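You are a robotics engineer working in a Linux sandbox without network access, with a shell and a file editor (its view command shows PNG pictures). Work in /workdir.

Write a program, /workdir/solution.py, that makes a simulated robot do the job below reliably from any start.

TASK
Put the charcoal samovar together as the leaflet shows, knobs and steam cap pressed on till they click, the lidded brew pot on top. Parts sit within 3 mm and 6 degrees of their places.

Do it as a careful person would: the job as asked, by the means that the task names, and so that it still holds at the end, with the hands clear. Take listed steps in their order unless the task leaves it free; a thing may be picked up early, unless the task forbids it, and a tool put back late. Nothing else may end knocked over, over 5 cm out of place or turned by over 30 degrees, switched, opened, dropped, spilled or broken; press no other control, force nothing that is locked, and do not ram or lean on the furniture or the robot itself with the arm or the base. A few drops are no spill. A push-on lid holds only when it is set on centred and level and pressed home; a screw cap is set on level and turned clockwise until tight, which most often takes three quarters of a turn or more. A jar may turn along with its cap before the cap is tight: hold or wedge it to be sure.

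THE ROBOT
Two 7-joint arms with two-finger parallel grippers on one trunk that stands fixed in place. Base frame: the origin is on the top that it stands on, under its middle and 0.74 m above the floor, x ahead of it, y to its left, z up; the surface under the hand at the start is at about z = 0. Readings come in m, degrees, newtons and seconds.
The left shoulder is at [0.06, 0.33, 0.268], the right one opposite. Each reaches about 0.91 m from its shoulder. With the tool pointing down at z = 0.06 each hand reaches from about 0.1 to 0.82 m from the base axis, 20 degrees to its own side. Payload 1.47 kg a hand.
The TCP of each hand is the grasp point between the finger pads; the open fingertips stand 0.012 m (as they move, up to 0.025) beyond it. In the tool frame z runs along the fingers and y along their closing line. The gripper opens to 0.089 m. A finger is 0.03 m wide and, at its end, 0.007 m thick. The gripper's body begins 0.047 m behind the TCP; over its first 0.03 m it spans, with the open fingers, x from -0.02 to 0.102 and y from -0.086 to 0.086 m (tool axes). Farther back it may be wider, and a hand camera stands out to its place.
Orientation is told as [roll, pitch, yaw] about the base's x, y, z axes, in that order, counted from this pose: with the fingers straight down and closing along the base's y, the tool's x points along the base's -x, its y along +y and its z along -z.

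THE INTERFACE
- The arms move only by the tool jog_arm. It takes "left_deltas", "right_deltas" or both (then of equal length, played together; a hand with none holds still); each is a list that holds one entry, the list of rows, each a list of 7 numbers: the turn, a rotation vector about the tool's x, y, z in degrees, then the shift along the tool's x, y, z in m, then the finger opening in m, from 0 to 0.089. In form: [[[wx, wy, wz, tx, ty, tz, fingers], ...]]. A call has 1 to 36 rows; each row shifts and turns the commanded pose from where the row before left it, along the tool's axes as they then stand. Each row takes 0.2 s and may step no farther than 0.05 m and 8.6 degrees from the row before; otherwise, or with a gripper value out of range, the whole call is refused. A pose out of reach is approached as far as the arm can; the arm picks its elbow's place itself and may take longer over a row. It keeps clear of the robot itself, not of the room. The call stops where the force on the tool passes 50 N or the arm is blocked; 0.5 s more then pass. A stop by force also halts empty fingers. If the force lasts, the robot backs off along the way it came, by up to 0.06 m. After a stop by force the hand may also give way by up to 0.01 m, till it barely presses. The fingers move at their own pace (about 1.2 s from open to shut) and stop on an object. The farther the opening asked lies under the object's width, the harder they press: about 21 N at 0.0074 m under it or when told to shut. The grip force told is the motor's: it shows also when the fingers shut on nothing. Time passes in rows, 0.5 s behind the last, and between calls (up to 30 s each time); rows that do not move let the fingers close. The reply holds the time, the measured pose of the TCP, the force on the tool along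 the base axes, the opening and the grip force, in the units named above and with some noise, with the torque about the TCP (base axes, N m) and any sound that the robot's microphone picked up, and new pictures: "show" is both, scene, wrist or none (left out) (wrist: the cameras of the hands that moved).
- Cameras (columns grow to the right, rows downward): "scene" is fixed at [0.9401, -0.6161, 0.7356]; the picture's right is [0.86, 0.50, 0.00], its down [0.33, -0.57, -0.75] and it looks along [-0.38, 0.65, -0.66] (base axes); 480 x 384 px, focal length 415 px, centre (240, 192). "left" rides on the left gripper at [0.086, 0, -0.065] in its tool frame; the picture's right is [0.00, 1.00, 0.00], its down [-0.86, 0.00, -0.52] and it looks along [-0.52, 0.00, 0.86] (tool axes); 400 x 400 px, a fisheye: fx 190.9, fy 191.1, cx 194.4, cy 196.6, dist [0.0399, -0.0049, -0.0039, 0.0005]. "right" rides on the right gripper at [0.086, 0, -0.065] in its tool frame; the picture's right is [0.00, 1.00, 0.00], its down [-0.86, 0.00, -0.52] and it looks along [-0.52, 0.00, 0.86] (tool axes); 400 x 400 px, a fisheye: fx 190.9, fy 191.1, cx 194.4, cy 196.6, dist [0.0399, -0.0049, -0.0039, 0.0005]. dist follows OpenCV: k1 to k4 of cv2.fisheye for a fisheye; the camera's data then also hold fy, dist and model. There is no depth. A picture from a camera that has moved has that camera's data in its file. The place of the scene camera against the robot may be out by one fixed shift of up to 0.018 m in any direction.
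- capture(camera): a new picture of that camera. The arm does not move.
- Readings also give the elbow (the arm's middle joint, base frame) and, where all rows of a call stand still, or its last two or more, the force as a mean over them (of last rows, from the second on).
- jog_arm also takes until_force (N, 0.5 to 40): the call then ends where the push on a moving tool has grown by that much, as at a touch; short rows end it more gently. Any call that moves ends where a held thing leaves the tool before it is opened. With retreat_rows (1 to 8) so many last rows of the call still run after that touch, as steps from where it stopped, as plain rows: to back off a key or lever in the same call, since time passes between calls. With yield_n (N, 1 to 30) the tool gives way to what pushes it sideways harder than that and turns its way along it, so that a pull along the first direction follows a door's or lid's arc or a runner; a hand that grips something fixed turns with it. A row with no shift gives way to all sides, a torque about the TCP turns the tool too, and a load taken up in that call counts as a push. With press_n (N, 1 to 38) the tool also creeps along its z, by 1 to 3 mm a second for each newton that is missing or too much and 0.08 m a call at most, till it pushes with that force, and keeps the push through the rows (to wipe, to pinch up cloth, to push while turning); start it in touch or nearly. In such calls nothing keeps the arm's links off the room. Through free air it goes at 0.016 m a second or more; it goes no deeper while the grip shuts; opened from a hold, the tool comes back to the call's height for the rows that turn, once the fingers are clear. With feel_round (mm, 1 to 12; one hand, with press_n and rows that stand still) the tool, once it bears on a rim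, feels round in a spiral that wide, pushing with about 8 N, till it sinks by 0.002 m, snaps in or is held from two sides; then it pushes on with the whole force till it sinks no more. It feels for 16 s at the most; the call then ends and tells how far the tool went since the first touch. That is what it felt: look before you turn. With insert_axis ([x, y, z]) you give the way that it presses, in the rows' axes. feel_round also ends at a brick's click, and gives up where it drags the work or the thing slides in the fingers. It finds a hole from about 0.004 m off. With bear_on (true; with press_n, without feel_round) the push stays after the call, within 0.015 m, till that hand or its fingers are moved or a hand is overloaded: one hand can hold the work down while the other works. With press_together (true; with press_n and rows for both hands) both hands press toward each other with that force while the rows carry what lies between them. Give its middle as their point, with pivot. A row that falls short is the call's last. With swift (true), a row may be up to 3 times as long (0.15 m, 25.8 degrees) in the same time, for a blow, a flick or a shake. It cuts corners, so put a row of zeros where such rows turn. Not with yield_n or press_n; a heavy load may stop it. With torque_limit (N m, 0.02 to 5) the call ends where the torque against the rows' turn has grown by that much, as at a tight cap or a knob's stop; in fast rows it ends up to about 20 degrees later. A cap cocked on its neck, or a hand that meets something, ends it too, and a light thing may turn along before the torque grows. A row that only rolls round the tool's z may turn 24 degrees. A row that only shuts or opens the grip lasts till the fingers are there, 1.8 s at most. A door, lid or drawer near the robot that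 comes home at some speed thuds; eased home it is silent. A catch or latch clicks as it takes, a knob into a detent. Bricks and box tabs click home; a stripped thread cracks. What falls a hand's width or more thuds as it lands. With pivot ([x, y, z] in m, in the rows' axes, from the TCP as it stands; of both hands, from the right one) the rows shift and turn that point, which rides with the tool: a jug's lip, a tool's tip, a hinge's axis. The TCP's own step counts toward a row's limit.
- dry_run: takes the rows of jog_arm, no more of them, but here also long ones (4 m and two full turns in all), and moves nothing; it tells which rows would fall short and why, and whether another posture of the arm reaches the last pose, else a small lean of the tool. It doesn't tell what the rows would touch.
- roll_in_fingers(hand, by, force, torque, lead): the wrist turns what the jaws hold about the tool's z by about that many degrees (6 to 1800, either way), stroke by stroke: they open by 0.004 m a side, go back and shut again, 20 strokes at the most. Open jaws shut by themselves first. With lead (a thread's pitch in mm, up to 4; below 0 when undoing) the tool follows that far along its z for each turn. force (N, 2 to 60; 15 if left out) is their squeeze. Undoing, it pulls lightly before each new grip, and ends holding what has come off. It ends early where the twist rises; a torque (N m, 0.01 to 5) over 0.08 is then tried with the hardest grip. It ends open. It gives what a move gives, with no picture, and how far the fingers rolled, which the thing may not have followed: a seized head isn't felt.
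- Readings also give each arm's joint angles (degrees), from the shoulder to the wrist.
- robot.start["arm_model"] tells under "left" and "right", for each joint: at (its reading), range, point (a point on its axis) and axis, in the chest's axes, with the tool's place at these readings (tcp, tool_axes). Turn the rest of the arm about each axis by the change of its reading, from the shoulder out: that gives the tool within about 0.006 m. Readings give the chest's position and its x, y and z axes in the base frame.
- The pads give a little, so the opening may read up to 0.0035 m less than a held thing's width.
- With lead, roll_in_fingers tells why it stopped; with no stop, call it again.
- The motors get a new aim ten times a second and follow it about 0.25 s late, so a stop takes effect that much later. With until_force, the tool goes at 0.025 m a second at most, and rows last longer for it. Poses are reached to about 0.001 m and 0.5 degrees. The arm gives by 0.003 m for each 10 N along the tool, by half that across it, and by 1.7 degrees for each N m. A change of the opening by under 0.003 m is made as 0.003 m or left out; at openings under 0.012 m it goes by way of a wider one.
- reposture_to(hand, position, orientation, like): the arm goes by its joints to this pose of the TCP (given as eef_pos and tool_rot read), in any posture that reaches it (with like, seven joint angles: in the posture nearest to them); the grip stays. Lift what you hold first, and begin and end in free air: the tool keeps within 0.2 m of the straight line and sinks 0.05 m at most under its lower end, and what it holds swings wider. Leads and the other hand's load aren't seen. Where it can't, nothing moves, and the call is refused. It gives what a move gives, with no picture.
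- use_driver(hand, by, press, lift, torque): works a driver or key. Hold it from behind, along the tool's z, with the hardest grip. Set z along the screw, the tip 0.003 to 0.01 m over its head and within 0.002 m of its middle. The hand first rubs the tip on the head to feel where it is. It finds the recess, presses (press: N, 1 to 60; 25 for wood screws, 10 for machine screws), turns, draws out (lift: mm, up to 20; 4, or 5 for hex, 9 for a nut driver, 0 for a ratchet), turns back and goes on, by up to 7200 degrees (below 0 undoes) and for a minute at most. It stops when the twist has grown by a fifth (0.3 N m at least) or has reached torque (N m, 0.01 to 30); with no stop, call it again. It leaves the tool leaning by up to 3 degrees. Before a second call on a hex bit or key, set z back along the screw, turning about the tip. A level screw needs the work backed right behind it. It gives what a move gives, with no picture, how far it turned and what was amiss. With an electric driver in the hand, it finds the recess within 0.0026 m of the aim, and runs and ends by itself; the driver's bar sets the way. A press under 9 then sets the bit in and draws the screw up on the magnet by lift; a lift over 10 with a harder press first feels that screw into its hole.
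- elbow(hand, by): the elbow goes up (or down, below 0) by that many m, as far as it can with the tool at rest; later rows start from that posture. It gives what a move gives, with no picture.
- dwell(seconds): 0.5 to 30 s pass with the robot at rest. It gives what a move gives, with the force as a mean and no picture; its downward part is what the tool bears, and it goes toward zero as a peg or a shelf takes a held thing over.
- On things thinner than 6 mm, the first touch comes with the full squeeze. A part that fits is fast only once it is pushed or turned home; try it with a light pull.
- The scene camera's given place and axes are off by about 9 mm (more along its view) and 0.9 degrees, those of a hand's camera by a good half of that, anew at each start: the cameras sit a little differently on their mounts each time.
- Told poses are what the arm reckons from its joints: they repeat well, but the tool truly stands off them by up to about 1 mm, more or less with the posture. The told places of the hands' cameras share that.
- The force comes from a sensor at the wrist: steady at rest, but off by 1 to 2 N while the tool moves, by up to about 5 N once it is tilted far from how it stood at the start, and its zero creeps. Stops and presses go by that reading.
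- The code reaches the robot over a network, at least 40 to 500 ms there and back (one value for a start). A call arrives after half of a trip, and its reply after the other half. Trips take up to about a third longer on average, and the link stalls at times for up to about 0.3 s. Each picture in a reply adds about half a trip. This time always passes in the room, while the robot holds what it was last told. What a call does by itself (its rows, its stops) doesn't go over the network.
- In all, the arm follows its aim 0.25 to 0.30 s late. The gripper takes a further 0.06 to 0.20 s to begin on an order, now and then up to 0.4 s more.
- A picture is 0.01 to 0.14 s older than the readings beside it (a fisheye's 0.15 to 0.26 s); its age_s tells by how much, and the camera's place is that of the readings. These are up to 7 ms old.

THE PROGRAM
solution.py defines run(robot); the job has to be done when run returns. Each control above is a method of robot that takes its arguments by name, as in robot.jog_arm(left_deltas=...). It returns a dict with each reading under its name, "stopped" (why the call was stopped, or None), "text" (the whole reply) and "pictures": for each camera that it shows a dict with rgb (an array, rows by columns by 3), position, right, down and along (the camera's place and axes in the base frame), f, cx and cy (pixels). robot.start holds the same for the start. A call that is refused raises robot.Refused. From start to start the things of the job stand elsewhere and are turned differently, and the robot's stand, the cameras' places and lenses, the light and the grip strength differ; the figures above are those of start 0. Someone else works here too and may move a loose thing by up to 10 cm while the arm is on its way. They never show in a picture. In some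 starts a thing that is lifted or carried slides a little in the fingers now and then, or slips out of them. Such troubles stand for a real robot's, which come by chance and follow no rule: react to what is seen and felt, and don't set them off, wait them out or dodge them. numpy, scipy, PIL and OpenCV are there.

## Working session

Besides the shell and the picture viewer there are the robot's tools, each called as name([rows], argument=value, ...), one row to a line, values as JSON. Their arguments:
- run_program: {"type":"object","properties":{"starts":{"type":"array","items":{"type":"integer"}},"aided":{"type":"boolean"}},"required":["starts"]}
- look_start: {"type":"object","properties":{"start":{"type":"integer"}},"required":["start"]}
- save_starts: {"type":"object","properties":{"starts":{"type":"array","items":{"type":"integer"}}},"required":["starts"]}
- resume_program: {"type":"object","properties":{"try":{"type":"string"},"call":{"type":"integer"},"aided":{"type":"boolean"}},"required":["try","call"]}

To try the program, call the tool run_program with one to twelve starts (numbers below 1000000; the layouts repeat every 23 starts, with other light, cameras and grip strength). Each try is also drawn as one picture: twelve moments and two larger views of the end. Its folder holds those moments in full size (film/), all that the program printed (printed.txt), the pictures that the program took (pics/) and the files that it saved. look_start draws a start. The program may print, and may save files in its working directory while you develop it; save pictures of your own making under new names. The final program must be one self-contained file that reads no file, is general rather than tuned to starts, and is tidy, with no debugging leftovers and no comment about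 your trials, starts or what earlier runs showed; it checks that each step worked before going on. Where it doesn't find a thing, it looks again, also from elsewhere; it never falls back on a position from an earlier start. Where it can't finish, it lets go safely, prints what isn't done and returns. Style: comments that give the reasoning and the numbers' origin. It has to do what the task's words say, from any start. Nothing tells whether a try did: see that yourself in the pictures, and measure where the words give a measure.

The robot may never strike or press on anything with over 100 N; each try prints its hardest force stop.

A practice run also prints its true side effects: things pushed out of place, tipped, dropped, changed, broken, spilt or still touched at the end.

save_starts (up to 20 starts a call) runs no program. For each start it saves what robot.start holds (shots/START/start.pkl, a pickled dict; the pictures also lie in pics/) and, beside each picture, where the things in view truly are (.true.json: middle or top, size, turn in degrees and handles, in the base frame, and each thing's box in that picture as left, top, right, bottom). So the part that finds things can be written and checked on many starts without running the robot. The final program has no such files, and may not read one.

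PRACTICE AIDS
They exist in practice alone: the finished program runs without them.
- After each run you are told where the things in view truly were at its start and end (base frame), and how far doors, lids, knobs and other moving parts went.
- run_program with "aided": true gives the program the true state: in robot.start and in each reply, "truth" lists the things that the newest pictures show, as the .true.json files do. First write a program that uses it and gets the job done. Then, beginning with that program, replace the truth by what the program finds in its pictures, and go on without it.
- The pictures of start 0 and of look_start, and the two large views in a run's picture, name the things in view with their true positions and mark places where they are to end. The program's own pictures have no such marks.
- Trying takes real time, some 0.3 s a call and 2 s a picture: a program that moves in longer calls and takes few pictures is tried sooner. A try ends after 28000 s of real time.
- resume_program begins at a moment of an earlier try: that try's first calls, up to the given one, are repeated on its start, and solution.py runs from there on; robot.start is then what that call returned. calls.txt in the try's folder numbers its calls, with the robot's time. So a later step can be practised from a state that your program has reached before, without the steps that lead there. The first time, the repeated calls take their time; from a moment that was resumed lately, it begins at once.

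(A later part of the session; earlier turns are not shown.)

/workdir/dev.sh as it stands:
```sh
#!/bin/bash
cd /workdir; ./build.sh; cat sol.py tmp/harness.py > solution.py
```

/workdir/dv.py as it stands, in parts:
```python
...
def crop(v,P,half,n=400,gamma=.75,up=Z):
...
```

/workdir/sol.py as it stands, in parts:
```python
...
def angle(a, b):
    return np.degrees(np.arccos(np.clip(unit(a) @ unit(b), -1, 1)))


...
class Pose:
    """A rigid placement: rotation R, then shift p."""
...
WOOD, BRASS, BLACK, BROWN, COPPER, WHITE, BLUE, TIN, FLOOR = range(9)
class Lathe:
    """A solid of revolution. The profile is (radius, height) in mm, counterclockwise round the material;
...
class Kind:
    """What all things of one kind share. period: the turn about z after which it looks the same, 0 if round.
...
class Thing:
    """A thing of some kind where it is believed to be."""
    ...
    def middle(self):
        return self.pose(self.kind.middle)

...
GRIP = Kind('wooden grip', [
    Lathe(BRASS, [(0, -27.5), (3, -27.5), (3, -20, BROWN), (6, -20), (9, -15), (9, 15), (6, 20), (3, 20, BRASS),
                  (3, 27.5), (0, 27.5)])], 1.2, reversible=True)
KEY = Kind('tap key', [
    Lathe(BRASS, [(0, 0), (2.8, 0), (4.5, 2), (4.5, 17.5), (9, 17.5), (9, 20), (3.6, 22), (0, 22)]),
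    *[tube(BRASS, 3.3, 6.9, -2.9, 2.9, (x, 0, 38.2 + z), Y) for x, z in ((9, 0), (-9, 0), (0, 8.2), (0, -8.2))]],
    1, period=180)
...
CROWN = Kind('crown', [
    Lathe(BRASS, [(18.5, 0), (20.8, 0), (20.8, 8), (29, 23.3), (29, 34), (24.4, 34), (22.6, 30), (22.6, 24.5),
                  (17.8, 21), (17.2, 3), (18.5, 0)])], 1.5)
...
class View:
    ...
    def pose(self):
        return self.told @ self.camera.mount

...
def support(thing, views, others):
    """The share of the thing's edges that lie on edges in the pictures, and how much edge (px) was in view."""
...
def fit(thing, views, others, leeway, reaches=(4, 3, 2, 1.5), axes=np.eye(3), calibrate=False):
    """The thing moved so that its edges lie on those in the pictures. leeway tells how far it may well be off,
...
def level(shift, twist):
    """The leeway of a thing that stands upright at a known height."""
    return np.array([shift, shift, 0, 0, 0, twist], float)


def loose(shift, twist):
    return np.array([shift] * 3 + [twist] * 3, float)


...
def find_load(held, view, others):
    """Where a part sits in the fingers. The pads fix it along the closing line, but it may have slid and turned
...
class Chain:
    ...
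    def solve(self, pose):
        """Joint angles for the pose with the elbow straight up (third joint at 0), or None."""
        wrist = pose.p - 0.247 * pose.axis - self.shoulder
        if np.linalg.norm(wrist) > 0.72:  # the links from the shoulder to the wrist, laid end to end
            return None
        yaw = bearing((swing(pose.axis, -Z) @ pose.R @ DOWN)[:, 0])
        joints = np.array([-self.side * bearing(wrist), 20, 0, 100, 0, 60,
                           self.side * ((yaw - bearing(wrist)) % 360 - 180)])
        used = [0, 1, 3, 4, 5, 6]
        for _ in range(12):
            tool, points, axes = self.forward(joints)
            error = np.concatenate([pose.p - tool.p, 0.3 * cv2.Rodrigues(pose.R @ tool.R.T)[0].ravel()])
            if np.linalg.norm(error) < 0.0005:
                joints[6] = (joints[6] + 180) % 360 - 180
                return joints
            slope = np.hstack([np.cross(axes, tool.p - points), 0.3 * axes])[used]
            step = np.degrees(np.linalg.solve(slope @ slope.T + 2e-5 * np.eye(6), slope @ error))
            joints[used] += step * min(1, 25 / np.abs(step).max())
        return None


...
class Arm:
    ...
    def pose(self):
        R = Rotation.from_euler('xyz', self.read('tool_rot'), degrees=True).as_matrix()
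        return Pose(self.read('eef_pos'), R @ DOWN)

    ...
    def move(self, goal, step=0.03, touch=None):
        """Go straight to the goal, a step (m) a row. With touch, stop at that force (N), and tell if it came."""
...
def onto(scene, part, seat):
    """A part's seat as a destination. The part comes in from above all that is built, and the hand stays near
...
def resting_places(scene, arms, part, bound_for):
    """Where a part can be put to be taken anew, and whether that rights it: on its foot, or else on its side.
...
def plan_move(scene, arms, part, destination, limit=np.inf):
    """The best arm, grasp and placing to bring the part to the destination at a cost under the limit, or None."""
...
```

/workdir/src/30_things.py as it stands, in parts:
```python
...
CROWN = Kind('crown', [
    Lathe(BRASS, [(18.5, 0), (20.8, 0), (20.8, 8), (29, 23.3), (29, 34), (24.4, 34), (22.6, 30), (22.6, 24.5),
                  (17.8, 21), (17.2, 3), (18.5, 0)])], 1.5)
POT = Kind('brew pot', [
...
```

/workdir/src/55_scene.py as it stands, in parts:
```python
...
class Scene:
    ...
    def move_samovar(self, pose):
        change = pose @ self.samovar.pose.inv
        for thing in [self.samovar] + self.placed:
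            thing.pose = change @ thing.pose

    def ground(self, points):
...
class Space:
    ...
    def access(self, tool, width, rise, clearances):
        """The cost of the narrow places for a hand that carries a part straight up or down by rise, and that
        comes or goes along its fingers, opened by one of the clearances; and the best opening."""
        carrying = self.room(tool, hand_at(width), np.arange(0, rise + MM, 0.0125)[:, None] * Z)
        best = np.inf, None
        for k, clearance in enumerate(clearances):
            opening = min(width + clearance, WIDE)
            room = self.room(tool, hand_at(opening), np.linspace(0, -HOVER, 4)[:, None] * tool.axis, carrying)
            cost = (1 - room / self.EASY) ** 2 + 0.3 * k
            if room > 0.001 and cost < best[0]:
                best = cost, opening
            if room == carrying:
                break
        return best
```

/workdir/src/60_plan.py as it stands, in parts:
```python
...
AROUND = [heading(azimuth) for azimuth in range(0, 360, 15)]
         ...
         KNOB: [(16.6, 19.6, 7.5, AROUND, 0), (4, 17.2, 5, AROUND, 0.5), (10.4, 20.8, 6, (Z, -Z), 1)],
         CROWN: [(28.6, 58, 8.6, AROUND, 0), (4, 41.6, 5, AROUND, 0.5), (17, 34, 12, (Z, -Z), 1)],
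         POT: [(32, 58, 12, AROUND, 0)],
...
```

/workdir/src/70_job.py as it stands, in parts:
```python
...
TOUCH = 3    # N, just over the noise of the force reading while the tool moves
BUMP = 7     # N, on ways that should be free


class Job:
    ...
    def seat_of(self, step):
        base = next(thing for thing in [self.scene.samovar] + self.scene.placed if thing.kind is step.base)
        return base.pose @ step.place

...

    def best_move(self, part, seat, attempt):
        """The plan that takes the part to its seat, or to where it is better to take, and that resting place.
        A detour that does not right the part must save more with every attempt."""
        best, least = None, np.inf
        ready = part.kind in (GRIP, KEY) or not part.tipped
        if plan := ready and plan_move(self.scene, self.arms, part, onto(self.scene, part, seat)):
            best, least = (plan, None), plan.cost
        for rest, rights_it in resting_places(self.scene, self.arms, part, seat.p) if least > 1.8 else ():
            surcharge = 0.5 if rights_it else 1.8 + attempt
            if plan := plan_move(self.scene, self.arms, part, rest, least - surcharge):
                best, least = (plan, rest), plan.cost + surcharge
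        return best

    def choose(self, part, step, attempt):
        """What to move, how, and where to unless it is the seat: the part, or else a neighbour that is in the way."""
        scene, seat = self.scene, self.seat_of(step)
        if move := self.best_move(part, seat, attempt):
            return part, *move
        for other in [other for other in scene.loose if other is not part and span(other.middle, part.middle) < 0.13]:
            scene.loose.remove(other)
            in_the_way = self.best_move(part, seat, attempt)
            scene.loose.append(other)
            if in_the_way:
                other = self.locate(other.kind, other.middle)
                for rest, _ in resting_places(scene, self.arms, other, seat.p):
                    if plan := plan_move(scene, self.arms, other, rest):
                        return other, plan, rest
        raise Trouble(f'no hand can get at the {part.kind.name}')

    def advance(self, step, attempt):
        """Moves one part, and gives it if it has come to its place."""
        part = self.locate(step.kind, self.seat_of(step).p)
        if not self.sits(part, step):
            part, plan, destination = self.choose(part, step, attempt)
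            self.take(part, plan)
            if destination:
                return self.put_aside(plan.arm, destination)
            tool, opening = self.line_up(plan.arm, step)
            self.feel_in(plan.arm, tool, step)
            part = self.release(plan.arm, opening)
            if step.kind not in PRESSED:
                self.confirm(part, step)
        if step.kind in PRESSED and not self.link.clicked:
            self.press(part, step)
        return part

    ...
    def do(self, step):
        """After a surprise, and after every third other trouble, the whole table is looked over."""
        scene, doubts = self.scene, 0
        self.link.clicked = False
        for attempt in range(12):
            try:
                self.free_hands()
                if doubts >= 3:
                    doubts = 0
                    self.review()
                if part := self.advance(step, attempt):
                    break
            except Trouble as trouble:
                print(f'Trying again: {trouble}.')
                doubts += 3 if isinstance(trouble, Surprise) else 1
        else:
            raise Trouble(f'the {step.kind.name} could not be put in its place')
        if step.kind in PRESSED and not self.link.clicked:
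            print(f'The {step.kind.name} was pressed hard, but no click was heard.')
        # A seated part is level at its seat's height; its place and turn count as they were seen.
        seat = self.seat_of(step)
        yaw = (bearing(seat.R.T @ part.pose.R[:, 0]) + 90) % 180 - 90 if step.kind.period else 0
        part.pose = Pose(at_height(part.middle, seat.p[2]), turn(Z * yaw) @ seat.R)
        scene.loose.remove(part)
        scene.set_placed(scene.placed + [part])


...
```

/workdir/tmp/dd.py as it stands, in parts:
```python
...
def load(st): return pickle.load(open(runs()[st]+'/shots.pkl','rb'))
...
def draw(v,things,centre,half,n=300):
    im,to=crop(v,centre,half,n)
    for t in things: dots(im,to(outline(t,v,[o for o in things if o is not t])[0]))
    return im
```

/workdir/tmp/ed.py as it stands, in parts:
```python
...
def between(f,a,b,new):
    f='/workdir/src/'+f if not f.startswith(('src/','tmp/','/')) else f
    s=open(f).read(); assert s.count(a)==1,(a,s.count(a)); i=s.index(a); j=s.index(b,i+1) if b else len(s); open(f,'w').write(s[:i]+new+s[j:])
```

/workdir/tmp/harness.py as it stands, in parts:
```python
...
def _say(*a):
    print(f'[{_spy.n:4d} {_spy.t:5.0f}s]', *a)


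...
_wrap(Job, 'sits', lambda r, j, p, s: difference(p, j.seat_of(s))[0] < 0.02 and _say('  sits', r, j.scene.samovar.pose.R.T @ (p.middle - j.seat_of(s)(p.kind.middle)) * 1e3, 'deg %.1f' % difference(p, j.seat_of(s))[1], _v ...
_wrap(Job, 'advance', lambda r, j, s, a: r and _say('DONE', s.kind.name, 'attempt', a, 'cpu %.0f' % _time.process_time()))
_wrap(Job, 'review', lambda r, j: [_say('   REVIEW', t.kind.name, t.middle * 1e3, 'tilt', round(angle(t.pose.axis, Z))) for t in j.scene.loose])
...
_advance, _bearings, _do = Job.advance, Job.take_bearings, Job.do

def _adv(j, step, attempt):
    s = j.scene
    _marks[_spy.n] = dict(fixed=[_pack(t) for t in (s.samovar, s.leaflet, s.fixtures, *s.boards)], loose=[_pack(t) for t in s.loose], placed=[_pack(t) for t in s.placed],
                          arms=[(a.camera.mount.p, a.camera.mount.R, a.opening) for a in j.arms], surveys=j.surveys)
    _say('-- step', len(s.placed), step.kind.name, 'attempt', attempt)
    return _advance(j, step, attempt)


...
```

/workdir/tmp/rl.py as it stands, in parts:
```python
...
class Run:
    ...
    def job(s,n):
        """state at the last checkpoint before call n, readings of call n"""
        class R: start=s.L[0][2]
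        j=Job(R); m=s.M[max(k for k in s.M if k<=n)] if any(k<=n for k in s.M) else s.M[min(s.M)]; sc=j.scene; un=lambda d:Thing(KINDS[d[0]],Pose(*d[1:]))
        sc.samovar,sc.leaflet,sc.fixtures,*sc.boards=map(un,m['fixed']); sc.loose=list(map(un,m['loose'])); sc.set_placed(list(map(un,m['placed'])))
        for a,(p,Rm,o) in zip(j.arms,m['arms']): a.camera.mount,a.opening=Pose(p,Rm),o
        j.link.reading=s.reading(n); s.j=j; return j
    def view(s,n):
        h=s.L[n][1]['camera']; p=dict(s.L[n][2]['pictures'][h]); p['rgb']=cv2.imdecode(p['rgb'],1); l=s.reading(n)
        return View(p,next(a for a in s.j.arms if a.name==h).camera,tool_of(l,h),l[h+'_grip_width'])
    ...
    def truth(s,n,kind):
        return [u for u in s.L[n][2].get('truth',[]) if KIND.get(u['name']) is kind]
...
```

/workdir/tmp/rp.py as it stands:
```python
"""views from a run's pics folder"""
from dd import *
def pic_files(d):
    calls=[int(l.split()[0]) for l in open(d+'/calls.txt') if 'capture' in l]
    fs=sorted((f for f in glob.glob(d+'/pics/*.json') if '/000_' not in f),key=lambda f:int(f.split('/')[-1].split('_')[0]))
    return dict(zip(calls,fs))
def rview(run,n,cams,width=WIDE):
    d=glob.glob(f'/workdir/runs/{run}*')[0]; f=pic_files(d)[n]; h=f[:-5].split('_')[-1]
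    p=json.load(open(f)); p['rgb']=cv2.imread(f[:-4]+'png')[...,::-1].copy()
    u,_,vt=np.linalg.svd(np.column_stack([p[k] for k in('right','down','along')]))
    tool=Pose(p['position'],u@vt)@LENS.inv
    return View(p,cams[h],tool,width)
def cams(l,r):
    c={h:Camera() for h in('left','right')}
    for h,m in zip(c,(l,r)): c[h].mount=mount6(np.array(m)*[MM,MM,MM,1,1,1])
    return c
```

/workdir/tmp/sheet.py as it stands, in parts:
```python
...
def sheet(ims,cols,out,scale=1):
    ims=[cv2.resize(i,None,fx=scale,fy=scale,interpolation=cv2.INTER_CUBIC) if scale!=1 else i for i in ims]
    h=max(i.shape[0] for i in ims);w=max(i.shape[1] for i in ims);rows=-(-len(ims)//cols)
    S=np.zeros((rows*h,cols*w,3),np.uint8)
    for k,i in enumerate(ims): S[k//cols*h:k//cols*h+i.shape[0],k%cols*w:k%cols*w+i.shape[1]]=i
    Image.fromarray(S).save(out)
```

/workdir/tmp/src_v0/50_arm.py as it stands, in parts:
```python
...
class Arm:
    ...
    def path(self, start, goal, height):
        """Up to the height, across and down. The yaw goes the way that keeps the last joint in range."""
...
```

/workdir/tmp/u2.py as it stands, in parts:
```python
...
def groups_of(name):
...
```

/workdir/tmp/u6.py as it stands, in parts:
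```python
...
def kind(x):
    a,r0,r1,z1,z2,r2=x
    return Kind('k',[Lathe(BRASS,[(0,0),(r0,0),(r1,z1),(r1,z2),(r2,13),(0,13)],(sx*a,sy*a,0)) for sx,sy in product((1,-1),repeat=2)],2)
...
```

```bash
cd /workdir && cat > tmp/e1.py <<'E'
import sys; sys.path.insert(0,'tmp'); from ed import *
sub('55_scene.py','''        change = pose @ self.samovar.pose.inv
        for thing in [self.samovar] + self.placed:
            thing.pose = change @ thing.pose
''','''        for part in self.placed:
            part.pose = pose @ self.samovar.pose.inv @ part.pose
        self.samovar.pose = pose
''')
sub('55_scene.py','''            cost = (1 - room / self.EASY) ** 2 + 0.3 * k
''','''            # Under 3 mm, the errors of sight and a slight slide in the fingers begin to add up to a touch.
            cost = (1 - room / self.EASY) ** 2 + 2 * max(1 - room / 0.003, 0) + 0.3 * k
''')
between('70_job.py','    def best_move(self, part, seat, attempt):','    def choose(self','''    def best_move(self, part, seat, detours=True):
        """The cost of the best move that takes the part to its seat or to where it is better to take, its plan, and
        that resting place. A detour that does not right the part is judged together with the move after it."""
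        scene, best = self.scene, (np.inf, None, None)
        ready = part.kind in (GRIP, KEY) or not part.tipped
        if plan := ready and plan_move(scene, self.arms, part, onto(scene, part, seat)):
            best = plan.cost, plan, None
        for rest, rights_it in resting_places(scene, self.arms, part, seat.p) if best[0] > 2 * REGRASP else ():
            if plan := (rights_it or detours) and plan_move(scene, self.arms, part, rest, best[0] - REGRASP):
                cost = plan.cost + REGRASP
                if not rights_it:
                    lying, part.pose = part.pose, plan.placing.pose
                    cost += min(self.best_move(part, seat, False)[0], 20)
                    part.pose = lying
                best = min(best, (cost, plan, rest), key=lambda move: move[0])
        return best

''')
between('70_job.py','    def choose(self','        for other in [other for','''    def choose(self, part, step):
        """What to move, how, and where to unless it is the seat: the part, or else a neighbour that is in the way."""
        scene, seat = self.scene, self.seat_of(step)
        _, plan, rest = self.best_move(part, seat)
        if plan:
            return part, plan, rest
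''')
sub('70_job.py','in_the_way = self.best_move(part, seat, attempt)','in_the_way = self.best_move(part, seat)[1]')
sub('70_job.py','def advance(self, step, attempt):','def advance(self, step):')
sub('70_job.py','self.choose(part, step, attempt)','self.choose(part, step)')
sub('70_job.py','for attempt in range(12):','for _ in range(12):')
sub('70_job.py','self.advance(step, attempt)','self.advance(step)')
sub('70_job.py','''BUMP = 7     # N, on ways that should be free
''','''BUMP = 7     # N, on ways that should be free
REGRASP = 1  # the cost of having to put a part down and take it anew
''')
sub('tmp/harness.py',"lambda r, j, s, a: r and _say('DONE', s.kind.name, 'attempt', a, 'cpu","lambda r, j, s: r and _say('DONE', s.kind.name, 'cpu")
sub('tmp/harness.py',"def _adv(j, step, attempt):","def _adv(j, step):")
sub('tmp/harness.py',", step.kind.name, 'attempt', attempt)",", step.kind.name)")
sub('tmp/harness.py',"_advance(j, step, attempt)","_advance(j, step)")
E
python3 tmp/e1.py && ./dev.sh && cat tmp/pt.py; cat tmp/u3.py
```

```text
"""offline planner test"""
from dd import *
import time,json,types
class FakeLink:
    def __init__(s,st): s.reading=pickle.load(open(f'shots/{st}/start.pkl','rb'))
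def setpose(arm,pose,w=None):
    r=arm.link.reading; r[arm.name+'_eef_pos']=pose.p; r[arm.name+'_tool_rot']=Rotation.from_matrix(pose.R@DOWN).as_euler('xyz',degrees=True)
    q=arm.chain.solve(pose); r[arm.name+'_joint angles']=q
    if w is not None: r[arm.name+'_grip_width']=w
def drop(t,sc):
    t.pose=t.pose.shifted(-Z*(t.cloud[:,2]-sc.ground(t.cloud)).min()); 
    if not t.kind.period: t.pose=spun(t,bearing(t.pose.R[2])).pose
F=pickle.load(open('tmp/found.pkl','rb')); 
def scene_of(st,rng):
    T={}
    for c in ['scene','left','right']:
        for t in json.load(open(f'shots/{st}/pics/000_{c}.true.json'))['things']: T.setdefault(t['name'],{})[tuple(t['centre'])]=t
    T={n:list(v.values()) for n,v in T.items()}; sc=Scene(); sc.samovar=Thing(SAMOVAR,tpose(T['charcoal samovar'][0])); sc.leaflet=Thing(LEAFLET,tpose(T['samovar leaflet'][0]))
    y=sc.samovar.pose.p[1]
    pb=tpose(T['polishing board'][0]) if 'polishing board' in T else Pose([.54,y-.28,0],turn(Z*90))
    db=tpose(T['drying board'][0]) if 'drying board' in T else Pose([.54,pb.p[1]+.55,0],turn(Z*90))
    if st in F and st not in(1,15):
        for n,p,R in F[st]:
            if n=='polishing board': pb=Pose(p,R)
            if n=='drying board': db=Pose(p,R)
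    sc.boards=[Thing(BOARD,pb),Thing(BOARD,db)]; sc.fixtures=Thing(FIXTURES,pb)
    for n,L in T.items():
        k=KIND[n]
        if k in(SAMOVAR,LEAFLET,BOARD): continue
        for u in L:
            t=Thing(k,tpose(u))
            if u['tilt']>3 and k is not GRIP:
                R=turn((heading(rng.uniform(0,360)) if k is not KEY else t.pose.R[:,0]*rng.choice([-1,1]))*u['tilt'])@t.pose.R; t.pose=Pose(u['centre']-R@k.middle,R); drop(t,sc)
            else: drop(t,sc)
            sc.loose.append(t)
    return sc
def lean(R): return angle(R[:,2],-Z)
def play(st,seed=0,mod=None,sc=None):
    rng=np.random.default_rng(seed*100+st); sc=sc or scene_of(st,rng); link=FakeLink(st); out=[]; ok=True
    job=Job.__new__(Job); job.link=link; job.scene=sc; arms=job.arms=[Arm(link,n) for n in('left','right')]
    for a in arms: setpose(a,a.berth)
    if mod: mod(sc,rng)
    def go(arm,goal,op):
        try: plan_route(sc,arm,goal,op)
        except Trouble:
            out.append('NOROUTE'); pickle.dump(([(t.kind.name,t.pose) for t in sc.things()],len(sc.placed),arm.name,arm.pose,arm.width,arm.load and (arm.load.kind.name,arm.load.pose),goal,op),open(f'tmp/noroute{st}.pkl','wb'))
        setpose(arm,goal,None if arm.load else op)
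    job.go=go
    for a in arms: a.look=lambda:None
    def locate(kind,near):
        part=min((p for p in sc.loose if p.kind is kind),key=lambda p:np.linalg.norm(p.middle-near))
        V=job.look_at(part.middle,.13+kind.radius,3,(58,45,72),part)
        if len(V)<3: out.append(f'V{len(V)}')
        return part
    job.locate=locate
    for step in STEPS:
        t0=time.time()
        for k in range(6):
            mine=part=locate(step.kind,job.seat_of(step).p)
            try: part,plan,dest=job.choose(part,step,k)
            except Trouble: out.append(f'{part.kind.name} STUCK t{angle(part.pose.axis,Z):.0f}'); ok=False; break
            how=('N>' if part is not mine else 'R>') if dest else ''; rise=(dest or onto(sc,part,job.seat_of(step))).rise
            pick=part.pose@plan.grasp.pose; put=plan.placing.pose@plan.grasp.pose; arm=plan.arm
            out.append(f"{how}{part.kind.name[-4:]}:{arm.name[0]}{plan.cost:.1f}/{lean(pick.R):.0f}/{lean(put.R):.0f}"+(f"/t{angle(plan.placing.pose.axis,Z):.0f}" if how else '')+('E' if abs(plan.grasp.pose.R[2,1])>.9 else ''))
            job.travel(arm,pick.shifted(-HOVER*pick.axis),plan.opening); sc.loose.remove(part); arm.load=Thing(part.kind,plan.grasp.pose.inv); setpose(arm,pick.shifted(Z*LIFT),plan.grasp.width)
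            job.travel(arm,put.shifted(Z*rise)); arm.load=None; setpose(arm,put.shifted(-HOVER*put.axis),plan.placing.opening)
            part.pose=plan.placing.pose; sc.loose.append(part)
            if not dest: break
            tl=angle(part.pose.axis,Z)
            if tl<30 or(tl>150 and part.kind.reversible): part.pose=turned_about_middle(part,swing(part.pose.axis,Z*np.sign(part.pose.axis[2]))).pose
            elif tl>100: part.pose=turned_about_middle(part,swing(part.pose.axis,unit(at_height(part.pose.axis,0.1)))).pose
            drop(part,sc)
        else: out.append('LOOP'); ok=False
        part=mine; part.pose=job.seat_of(step)
        if step.kind in(CAP,KNOB):
            arm,tool=plan_press(sc,arms,part); job.travel(arm,tool.shifted(Z*.02),0); out.append(f'P{lean(tool.R):.0f}')
        else:
            V=job.look_at(part.middle,.13+part.kind.radius,2,(45,58,35),part)
        sc.loose.remove(part); sc.set_placed(sc.placed+[part])
        if time.time()-t0>12: out.append(f'[{time.time()-t0:.0f}s]')
    job.park(arms)
    print(st,'OK' if ok else 'FAIL',sc.samovar.pose.p[:2],' '.join(out),flush=True)
if __name__=='__main__':
    for st in map(int,sys.argv[1:]): play(st)
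from u2 import *
def refine(name,K,material,prof,tail,fixed):
  G=[(V,np.array(u['centre'])) for st,V,u in groups_of(name) if u['tilt']==0 and abs(u['centre'][2]-.01-K.middle[2])<.0015]
  kind=lambda x: Kind('k',[Lathe(material,[tail[-1]]+[tuple(p) for p in x]+tail)],.8)
  x=np.array(prof,float)
  P=[fit(Thing(K,Pose([*c[:2],.01])),V,[],level(.002,0)).pose for V,c in G]
  score=lambda x:(lambda k:np.mean([support(Thing(k,p),V,[])[0] for p,(V,c) in zip(P,G)]))(kind(x))
  best=score(x); print(len(G),'old',np.mean([support(Thing(K,p),V,[])[0] for p,(V,c) in zip(P,G)]),best)
  for s in (.6,.4,.3,.2):
    for i in np.ndindex(x.shape):
        if i in fixed: continue
        for sg in (1,-1):
            while True:
                y=x.copy(); y[i]+=sg*s
                if (np.diff(y[:,1])<.3).any() or y.min()<0: break
                v=score(y)
                if v>best+.001: x,best=y,v
                else: break
    k=kind(x); P=[fit(Thing(k,p),V,[],level(.002,0)).pose for p,(V,c) in zip(P,G)]; best=score(x); print(x.ravel(),best,flush=True)
  for kk in (K,k):
    F=[fit(Thing(kk,p),V,[],loose(.003,10),(5,4,3,2,1.5)) for p,(V,c) in zip(P,G)]
    print(np.array([f.middle[2]-.01-kk.middle[2] for f in F])*1e3,np.array([angle(f.pose.axis,Z) for f in F]))
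refine('black lid knob',KNOB,BLACK,[(7.8,0),(8,4),(8,9),(9.3,13.5),(9.8,17.2),(7.9,19.7),(3,21)],[(0,21),(0,10),(3,10),(3,0)],[(0,1),(6,1)])
refine('steam cap',CAP,BRASS,[(8.4,0),(8.4,7),(8.4,13.5),(6.5,16),(3,17.7)],[(0,17.7),(0,10,BLACK),(5,10),(5,0)],[(0,1),(4,1)])
```

```bash
cd /workdir && sed -i 's/job.choose(part,step,k)/job.choose(part,step)/' tmp/pt.py && (./py tmp/pt.py $(seq 0 22) > tmp/pt.out 2>&1 &) ; cat > tmp/v2.py <<'E'
from rl import *
r=Run('016'); j=r.job(612); sc=j.scene
ims=[]
for n in (595,597,599,603,612,615,626):
    if r.L[n][0]!='capture': print(n,r.L[n][0]); continue
    v=r.view(n); u=r.truth(n,CROWN)[0]; c=np.array(u['centre'])
    if n in(612,615,626):
        t=Thing(CROWN,Pose(c-CROWN.middle)); ims+= [crop(v,c,.045,400)[0],draw(v,[t],c,.045,400)]
    else: ims.append(crop(v,c,.045,400)[0])
sheet(ims,'tmp/a.png',4) if 0 else None
import inspect; print(inspect.signature(sheet))
pickle.dump(ims,open('tmp/ims.pkl','wb'))
E
./py tmp/v2.py; cat tmp/sheet.py tmp/u2.py | head -50
```

```text
603 jog_arm
(ims, cols, out, scale=1)
import sys,pickle,numpy as np,cv2
from PIL import Image
def sheet(ims,cols,out,scale=1):
    ims=[cv2.resize(i,None,fx=scale,fy=scale,interpolation=cv2.INTER_CUBIC) if scale!=1 else i for i in ims]
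    h=max(i.shape[0] for i in ims);w=max(i.shape[1] for i in ims);rows=-(-len(ims)//cols)
    S=np.zeros((rows*h,cols*w,3),np.uint8)
    for k,i in enumerate(ims): S[k//cols*h:k//cols*h+i.shape[0],k%cols*w:k%cols*w+i.shape[1]]=i
    Image.fromarray(S).save(out)
from rp import *
MOUNT.update(pickle.load(open('tmp/mounts2.pkl','rb')))
def groups_of(name):
    out=[]
    for st in runs():
        S=load(st); C=cams_of(st); idx=[i for i,s in enumerate(S) if s[0]=='close '+name]
        for g in [idx[i:i+3] for i in range(0,len(idx),3)]:
            h=S[g[0]][1]
            if len(g)<3 or (st in(1,15) and h=='right'): continue
            V=[View(r['pictures'][h],C[h],tool_of(l,h),l[h+'_grip_width']) for t,h,r,l in (S[i] for i in g)]
            us=[u for u in S[g[-1]][2]['truth'] if u['name']==name]
            if not us: continue
            u=min(us,key=lambda u:np.linalg.norm(V[-1].project(np.array(u['centre']))-[200,225]))
            out.append((st,V,u))
    return out
if __name__=='__main__':
  G=[(V,np.array(u['centre'])) for st,V,u in groups_of('black lid knob') if u['tilt']==0 and abs(u['centre'][2]-.021)<.0015]
  print(len(G))
  def kind(x):
    r0,r1,z1,r2,z2,z3,r4,z4,r5=x
    return Kind('k',[Lathe(BLACK,[(3,0),(r0,0),(r1,z1),(r2,z2),(r2,z3),(r4,z4),(r5,21),(0,21),(0,10),(3,10),(3,0)])],.8)
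  x=np.array([8.1,8.6,10,9.8,15,17.5,7.5,19.7,3.])
  P=[fit(Thing(KNOB,Pose([*c[:2],.01])),V,[],level(.002,0)).pose for V,c in G]
  def score(x):
    k=kind(x); return np.mean([support(Thing(k,p),V,[])[0] for p,(V,c) in zip(P,G)])
  print('old',np.mean([support(Thing(KNOB,p),V,[])[0] for p,(V,c) in zip(P,G)]),score(x))
  best=score(x)
  for s in (.6,.4,.3,.2):
    for i in range(len(x)):
        for sg in (1,-1):
            while True:
                y=x.copy(); y[i]+=sg*s*(2 if i in(2,4,8) else 1)
                if not (y[2]<y[4]<y[5]<y[7]<21 and 0<y[8]<y[6]<y[3]): break
                v=score(y)
                if v>best: x,best=y,v
                else: break
    k=kind(x); P=[fit(Thing(k,p),V,[],level(.002,0)).pose for p,(V,c) in zip(P,G)]; best=score(x); print(x,best,flush=True)
  for kk in (KNOB,k):
    F=[fit(Thing(kk,p),V,[],loose(.003,10),(5,4,3,2,1.5)) for p,(V,c) in zip(P,G)]
    print(np.array([f.middle[2]-.01-kk.middle[2] for f in F])*1e3,np.array([angle(f.pose.axis,Z) for f in F]))
```

```bash
cd /workdir && ./py -c "
import pickle
from sheet import sheet
sheet(pickle.load(open('tmp/ims.pkl','rb')),3,'tmp/a.png')"
```

```text
(no output)
```

View /workdir/tmp/a.png

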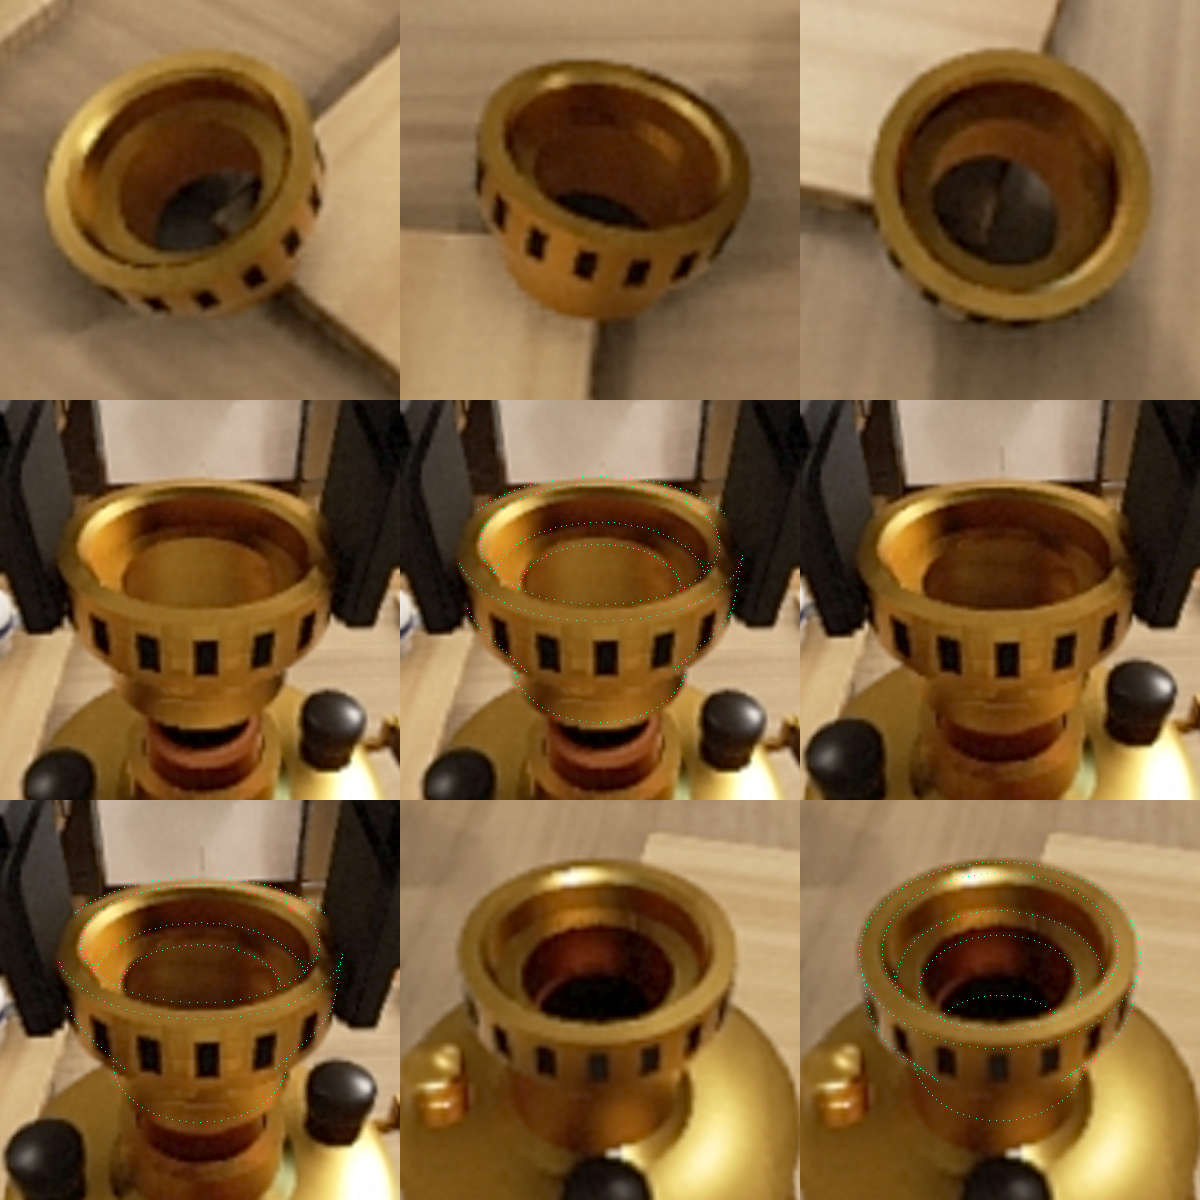

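```bash
cd /workdir && cat > tmp/u4.py <<'E'
from u2 import *
from rl import Run
K=CROWN
G=[(V,np.array(u['centre'])) for st,V,u in groups_of('samovar crown') if u['tilt']==0 and abs(u['centre'][2]-.01-K.middle[2])<.0015]
kind=lambda x: Kind('k',[Lathe(BRASS,[(18.5,0)]+[tuple(p) for p in x]+[(17.2,3),(18.5,0)])],1.5)
x=np.array([(20.8,0),(20.8,8),(29,22),(29,32),(27,34),(24.8,34),(22.6,30),(22.6,24),(17.2,24)],float); fixed=[(0,1),(4,1),(5,1)]
P=[fit(Thing(K,Pose([*c[:2],.01])),V,[],level(.002,0)).pose for V,c in G]
score=lambda x:(lambda k:np.mean([support(Thing(k,p),V,[])[0] for p,(V,c) in zip(P,G)]))(kind(x))
best=score(x); print(len(G),'old',np.mean([support(Thing(K,p),V,[])[0] for p,(V,c) in zip(P,G)]),best)
for s in (.6,.4,.25):
    for i in np.ndindex(x.shape):
        if i in fixed: continue
        for sg in (1,-1):
            while True:
                y=x.copy(); y[i]+=sg*s
                if y[:,1].max()>34 or y[4,0]<y[5,0]+.3: break
                v=score(y)
                if v>best+.001: x,best=y,v
                else: break
    k=kind(x); P=[fit(Thing(k,p),V,[],level(.002,0)).pose for p,(V,c) in zip(P,G)]; best=score(x); print(x.ravel(),best,flush=True)
r=Run('016'); j=r.job(612)
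for kk in (K,k):
    F=[fit(Thing(kk,p),V,[],loose(.003,10),(5,4,3,2,1.5)) for p,(V,c) in zip(P,G)]
    print(np.array([f.middle[2]-.01-kk.middle[2] for f in F])*1e3,np.array([angle(f.pose.axis,Z) for f in F]))
    for n in (612,615):
        v=r.view(n); c=np.array(r.truth(n,CROWN)[0]['centre'])
        for d in (-.002,0,.002):
            t,sh=find_load(Thing(kk,Pose(c-K.middle+d*v.tool.R[:,0])),v,[]); print(n,d,(t.middle-c)@v.tool.R*1e3,angle(t.pose.axis,Z).round(1),round(sh,2))
E
./py tmp/u4.py; cat tmp/pt.out
```

```text
8 old 0.5602410619314211 0.3287402185236269
[19.6  0.  20.8  8.  29.  23.2 30.2 32.6 27.  34.  24.2 34.  22.6 30.  22.6 24.6 16.6 24. ] 0.5423040295985903
[19.2  0.  20.8  8.  29.  23.2 29.8 33.  27.  34.  24.2 34.  22.6 30.  22.6 24.6 16.6 24.4] 0.5689481859108524
[19.2   0.   20.8   8.   29.   23.2  29.55 33.25 27.   34.   24.45 34.   22.6  30.   22.6  24.6  16.6  24.4 ] 0.5895351335193475
[-0.12 -0.14  0.1  -0.06  0.38 -0.01  0.08  0.  ] [1.14 0.95 0.23 0.66 0.86 0.82 0.82 0.72]
612 -0.002 [-1.36  0.07  5.5 ] 3.8 0.42
612 0 [ 1.92  0.15 -0.66] 0.4 0.61
612 0.002 [ 1.98  0.15 -0.72] 0.4 0.61
615 -0.002 [-0.3  -0.02  5.05] 4.3 0.43
615 0 [ 2.77 -0.04 -1.03] 0.1 0.54
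615 0.002 [ 2.96 -0.05 -1.19] 0.1 0.55
[-0.08 -0.18  0.12 -0.13  0.4   0.02  0.06 -0.03] [0.13 0.44 0.64 1.71 0.76 0.47 0.76 0.7 ]
612 -0.002 [-1.52  0.17  1.28] 0.5 0.43
612 0 [ 0.84  0.15 -0.14] 0.7 0.42
612 0.002 [ 3.66 -0.01 -0.97] 2.4 0.48
615 -0.002 [-1.98 -0.08  0.7 ] 2.1 0.36
615 0 [-0.57  0.04  0.84] 0.8 0.41
615 0.002 [ 4.34 -0.02 -1.11] 2.0 0.43
0 OK [0.48 0.  ] grip:r3.2/10/10 grip:r2.9/40/42  key:r0.5/0/0 flue:r0.2/0/0  lid:l0.1/0/0  cap:r0.4/0/0 P10 knob:r0.2/0/0 P10 R>knob:r3.3/41/25/t15 knob:r0.2/0/0 P10 rown:l0.0/0/0  pot:l0.0/0/0  lid:l0.0/0/0
1 OK [ 0.6  -0.06] grip:r0.4/0/15 grip:r0.8/0/0  key:r0.5/0/0 R>flue:r1.8/40/50/t180 flue:r0.2/0/0  lid:l0.2/0/0  cap:r0.4/0/0 P10 knob:r0.3/0/0 P10 R>knob:r3.0/44/25/t15 knob:r0.1/0/0 P10 rown:l0.1/0/0  pot:l0.1/0/0  lid:l0.3/10/10
```

```bash
cd /workdir && cat > tmp/v2.py <<'E'
from rl import *
r=Run('016'); j=r.job(612); sc=j.scene
ims=[]
for n in (612,615):
    v=r.view(n); u=r.truth(n,CROWN)[0]; c=np.array(u['centre']); print(u)
    t,_=find_load(Thing(CROWN,Pose(c-CROWN.middle)),v,[])
    ims+= [crop(v,c,.036,640,1)[0],draw(v,[t],c,.036,640)]
sheet(ims,2,'tmp/a.png')
E
./py tmp/v2.py
```

```text
{'name': 'samovar crown', 'centre': [0.426, 0.008, 0.224], 'size': [0.058, 0.058, 0.034], 'yaw': -132.0, 'tilt': 1, 'foot_top_z': [0.206, 0.241]}
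{'name': 'samovar crown', 'centre': [0.428, 0.007, 0.209], 'size': [0.058, 0.058, 0.034], 'yaw': -132.0, 'tilt': 1, 'foot_top_z': [0.191, 0.226]}
```

View /workdir/tmp/a.png

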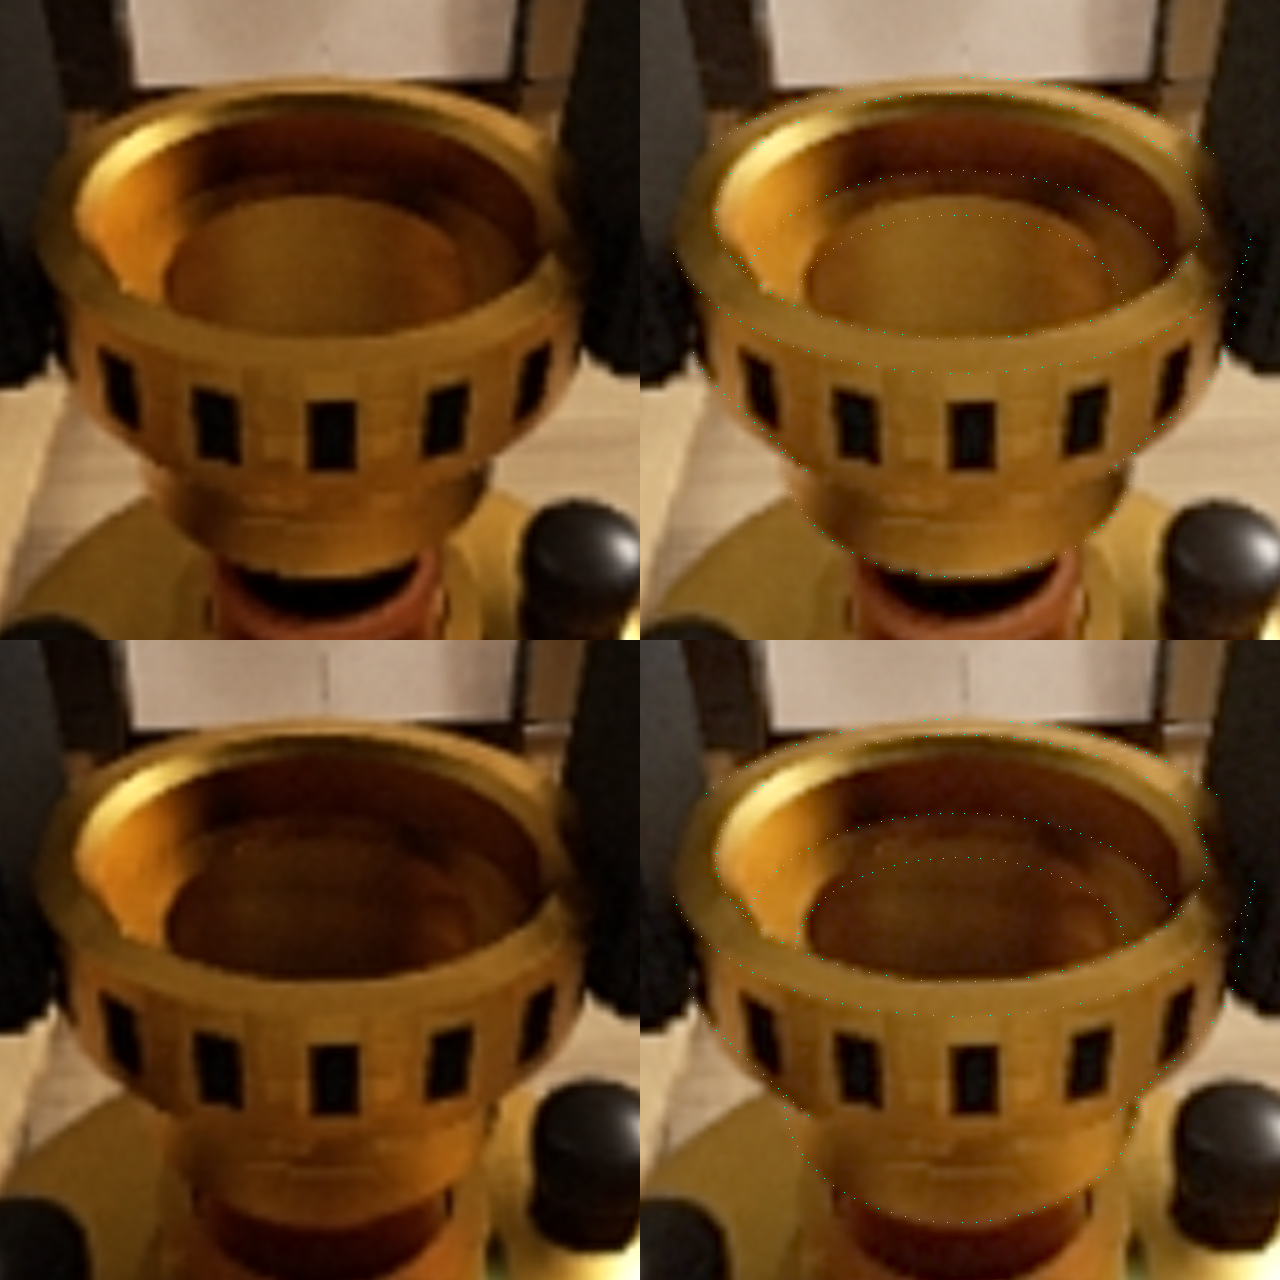

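```bash
cd /workdir && cat > tmp/u4.py <<'E'
from u2 import *
from rl import Run
K=CROWN
G=[(V,np.array(u['centre'])) for st,V,u in groups_of('samovar crown') if u['tilt']==0 and abs(u['centre'][2]-.01-K.middle[2])<.0015]
r=Run('016'); j=r.job(612)
H=[(r.view(n),np.array(r.truth(n,CROWN)[0]['centre'])) for n in (612,615)]
kind=lambda x: Kind('k',[Lathe(BRASS,[(18.5,0),(x[0],0),(x[0],x[1]),(x[2],x[3]),(x[2],34),(x[4],34),(x[5],x[6]),(x[5],x[7]),(x[8],x[7]),(x[8],3),(18.5,0)])],1.5)
x=np.array([20.8,8,29,23.3,24.4,22.6,30,24.4,16.8])
def poses(k): return [fit(Thing(k,Pose([*c[:2],.01])),V,[],level(.002,0)).pose for V,c in G]+[fit(Thing(k,Pose(c-K.middle)),[v],[],np.array([.0003,.0003,.0003,.4,.4,0])).pose for v,c in H]
VV=[V for V,c in G]+[[v] for v,c in H]; W=[1]*len(G)+[2,2]
P=poses(kind(x))
score=lambda x:(lambda k:np.average([support(Thing(k,p),V,[])[0] for p,V in zip(P,VV)],weights=W))(kind(x))
best=score(x); print(best)
for s in (.6,.4,.25,.15):
    for i in range(len(x)):
        for sg in (1,-1):
            while True:
                y=x.copy(); y[i]+=sg*s*(2 if i in(1,3,6) else 1)
                v=score(y)
                if v>best+.0005: x,best=y,v
                else: break
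    k=kind(x); P=poses(k); best=score(x); print(x.ravel(),best,flush=True)
for kk in (k,):
    F=[fit(Thing(kk,p),V,[],loose(.003,10),(5,4,3,2,1.5)) for p,(V,c) in zip(P,G)]
    print(np.array([f.middle[2]-.01-kk.middle[2] for f in F])*1e3,np.array([angle(f.pose.axis,Z) for f in F]))
    for v,c in H:
        for d in (-.002,0,.002):
            t,sh=find_load(Thing(kk,Pose(c-K.middle+d*v.tool.R[:,0])),v,[]); print(d,(t.middle-c)@v.tool.R*1e3,angle(t.pose.axis,Z).round(1),round(sh,2))
E
./py tmp/u4.py; cat tmp/pt.out
```

```text
0.5538599245382846
[22.   5.6 29.  23.3 24.4 22.6 30.  24.4 16.2] 0.5859085828555971
[22.   5.6 29.  23.3 24.4 22.6 30.  24.  16.6] 0.5898920300863378
[22.    5.6  29.   23.3  24.4  22.6  30.   24.   16.35] 0.5932983243723259
[22.    5.6  29.   23.3  24.4  22.6  30.   24.   16.35] 0.5932983243723259
[-0.07 -0.09  0.17 -0.12  0.41  0.02  0.15 -0.02] [0.85 1.13 0.2  0.25 0.66 0.36 0.47 0.19]
-0.002 [-0.76  0.19  1.09] 0.1 0.55
0 [0.02 0.12 0.79] 0.7 0.62
0.002 [0.12 0.12 0.7 ] 0.7 0.62
-0.002 [-0.7   0.    0.58] 1.9 0.42
0 [1.16 0.11 0.21] 0.9 0.58
0.002 [1.34 0.11 0.05] 0.8 0.58
0 OK [0.48 0.  ] grip:r3.2/10/10 grip:r2.9/40/42  key:r0.5/0/0 flue:r0.2/0/0  lid:l0.1/0/0  cap:r0.4/0/0 P10 knob:r0.2/0/0 P10 R>knob:r3.3/41/25/t15 knob:r0.2/0/0 P10 rown:l0.0/0/0  pot:l0.0/0/0  lid:l0.0/0/0
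1 OK [ 0.6  -0.06] grip:r0.4/0/15 grip:r0.8/0/0  key:r0.5/0/0 R>flue:r1.8/40/50/t180 flue:r0.2/0/0  lid:l0.2/0/0  cap:r0.4/0/0 P10 knob:r0.3/0/0 P10 R>knob:r3.0/44/25/t15 knob:r0.1/0/0 P10 rown:l0.1/0/0  pot:l0.1/0/0  lid:l0.3/10/10
2 OK [0.58 0.03] grip:r1.3/0/15 grip:r1.9/0/0  key:l1.3/17/50 flue:r0.2/0/0  lid:l0.1/0/0  cap:r0.4/0/0 P10 knob:r0.1/0/0 P10 knob:r0.2/0/0 P10 rown:l0.1/23/0  pot:l0.0/0/0  lid:l0.8/15/20
3 OK [ 0.61 -0.05] grip:r0.7/0/15 R>grip:r0.9/20/20/t90 grip:r0.6/10/18  key:r0.6/10/10 flue:r0.2/0/0  lid:r0.1/0/0 R> cap:r1.5/30/30/t120 R> cap:r2.1/43/23/t17  cap:r0.4/0/0 P10 knob:r0.1/0/0 P10 knob:r0.9/10/10 P10 rown:l0.1/0/0  pot:l0.1/10/10  lid:l0.3/10/10
4 OK [0.56 0.07] grip:r2.0/0/0 grip:r0.7/0/15  key:l0.5/0/0 flue:l0.2/0/0  lid:l0.2/0/0  cap:r0.4/0/0 P10 knob:l0.2/0/0 P10 knob:r0.2/0/0 P10 rown:l0.3/16/10  pot:l0.0/0/0  lid:l0.0/0/0
5 OK [0.57 0.09] grip:r0.8/10/10 R>grip:l1.8/0/0/t90E grip:r0.3/0/15  key:r0.5/0/0 flue:r0.4/0/0  lid:l0.1/0/0  cap:r0.8/10/10 P10 R>knob:l3.4/20/23/t120 R>knob:r4.8/43/25/t15 knob:l0.1/0/0 P10 knob:r0.2/0/0 P10 rown:l0.0/0/0  pot:l0.0/0/0  lid:l0.0/0/0
```

```bash
cd /workdir && cat > tmp/e1.py <<'E'
import sys; sys.path.insert(0,'tmp'); from ed import *
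sub('30_things.py','''[(18.5, 0), (20.8, 0), (20.8, 8), (29, 23.3), (29, 34), (24.4, 34), (22.6, 30), (22.6, 24.5),
                  (17.8, 21), (17.2, 3), (18.5, 0)]''','''[(18.5, 0), (21.9, 0), (21.9, 5.6), (29, 23.3), (29, 34), (24.4, 34), (22.6, 30), (22.6, 24),
                  (16.5, 24), (16.5, 3), (18.5, 0)]''')
sub('60_plan.py','(4, 41.6, 5, AROUND, 0.5)','(3, 43.8, 5, AROUND, 0.5)')
E
python3 tmp/e1.py && ./dev.sh
```

```text
(no output)
```

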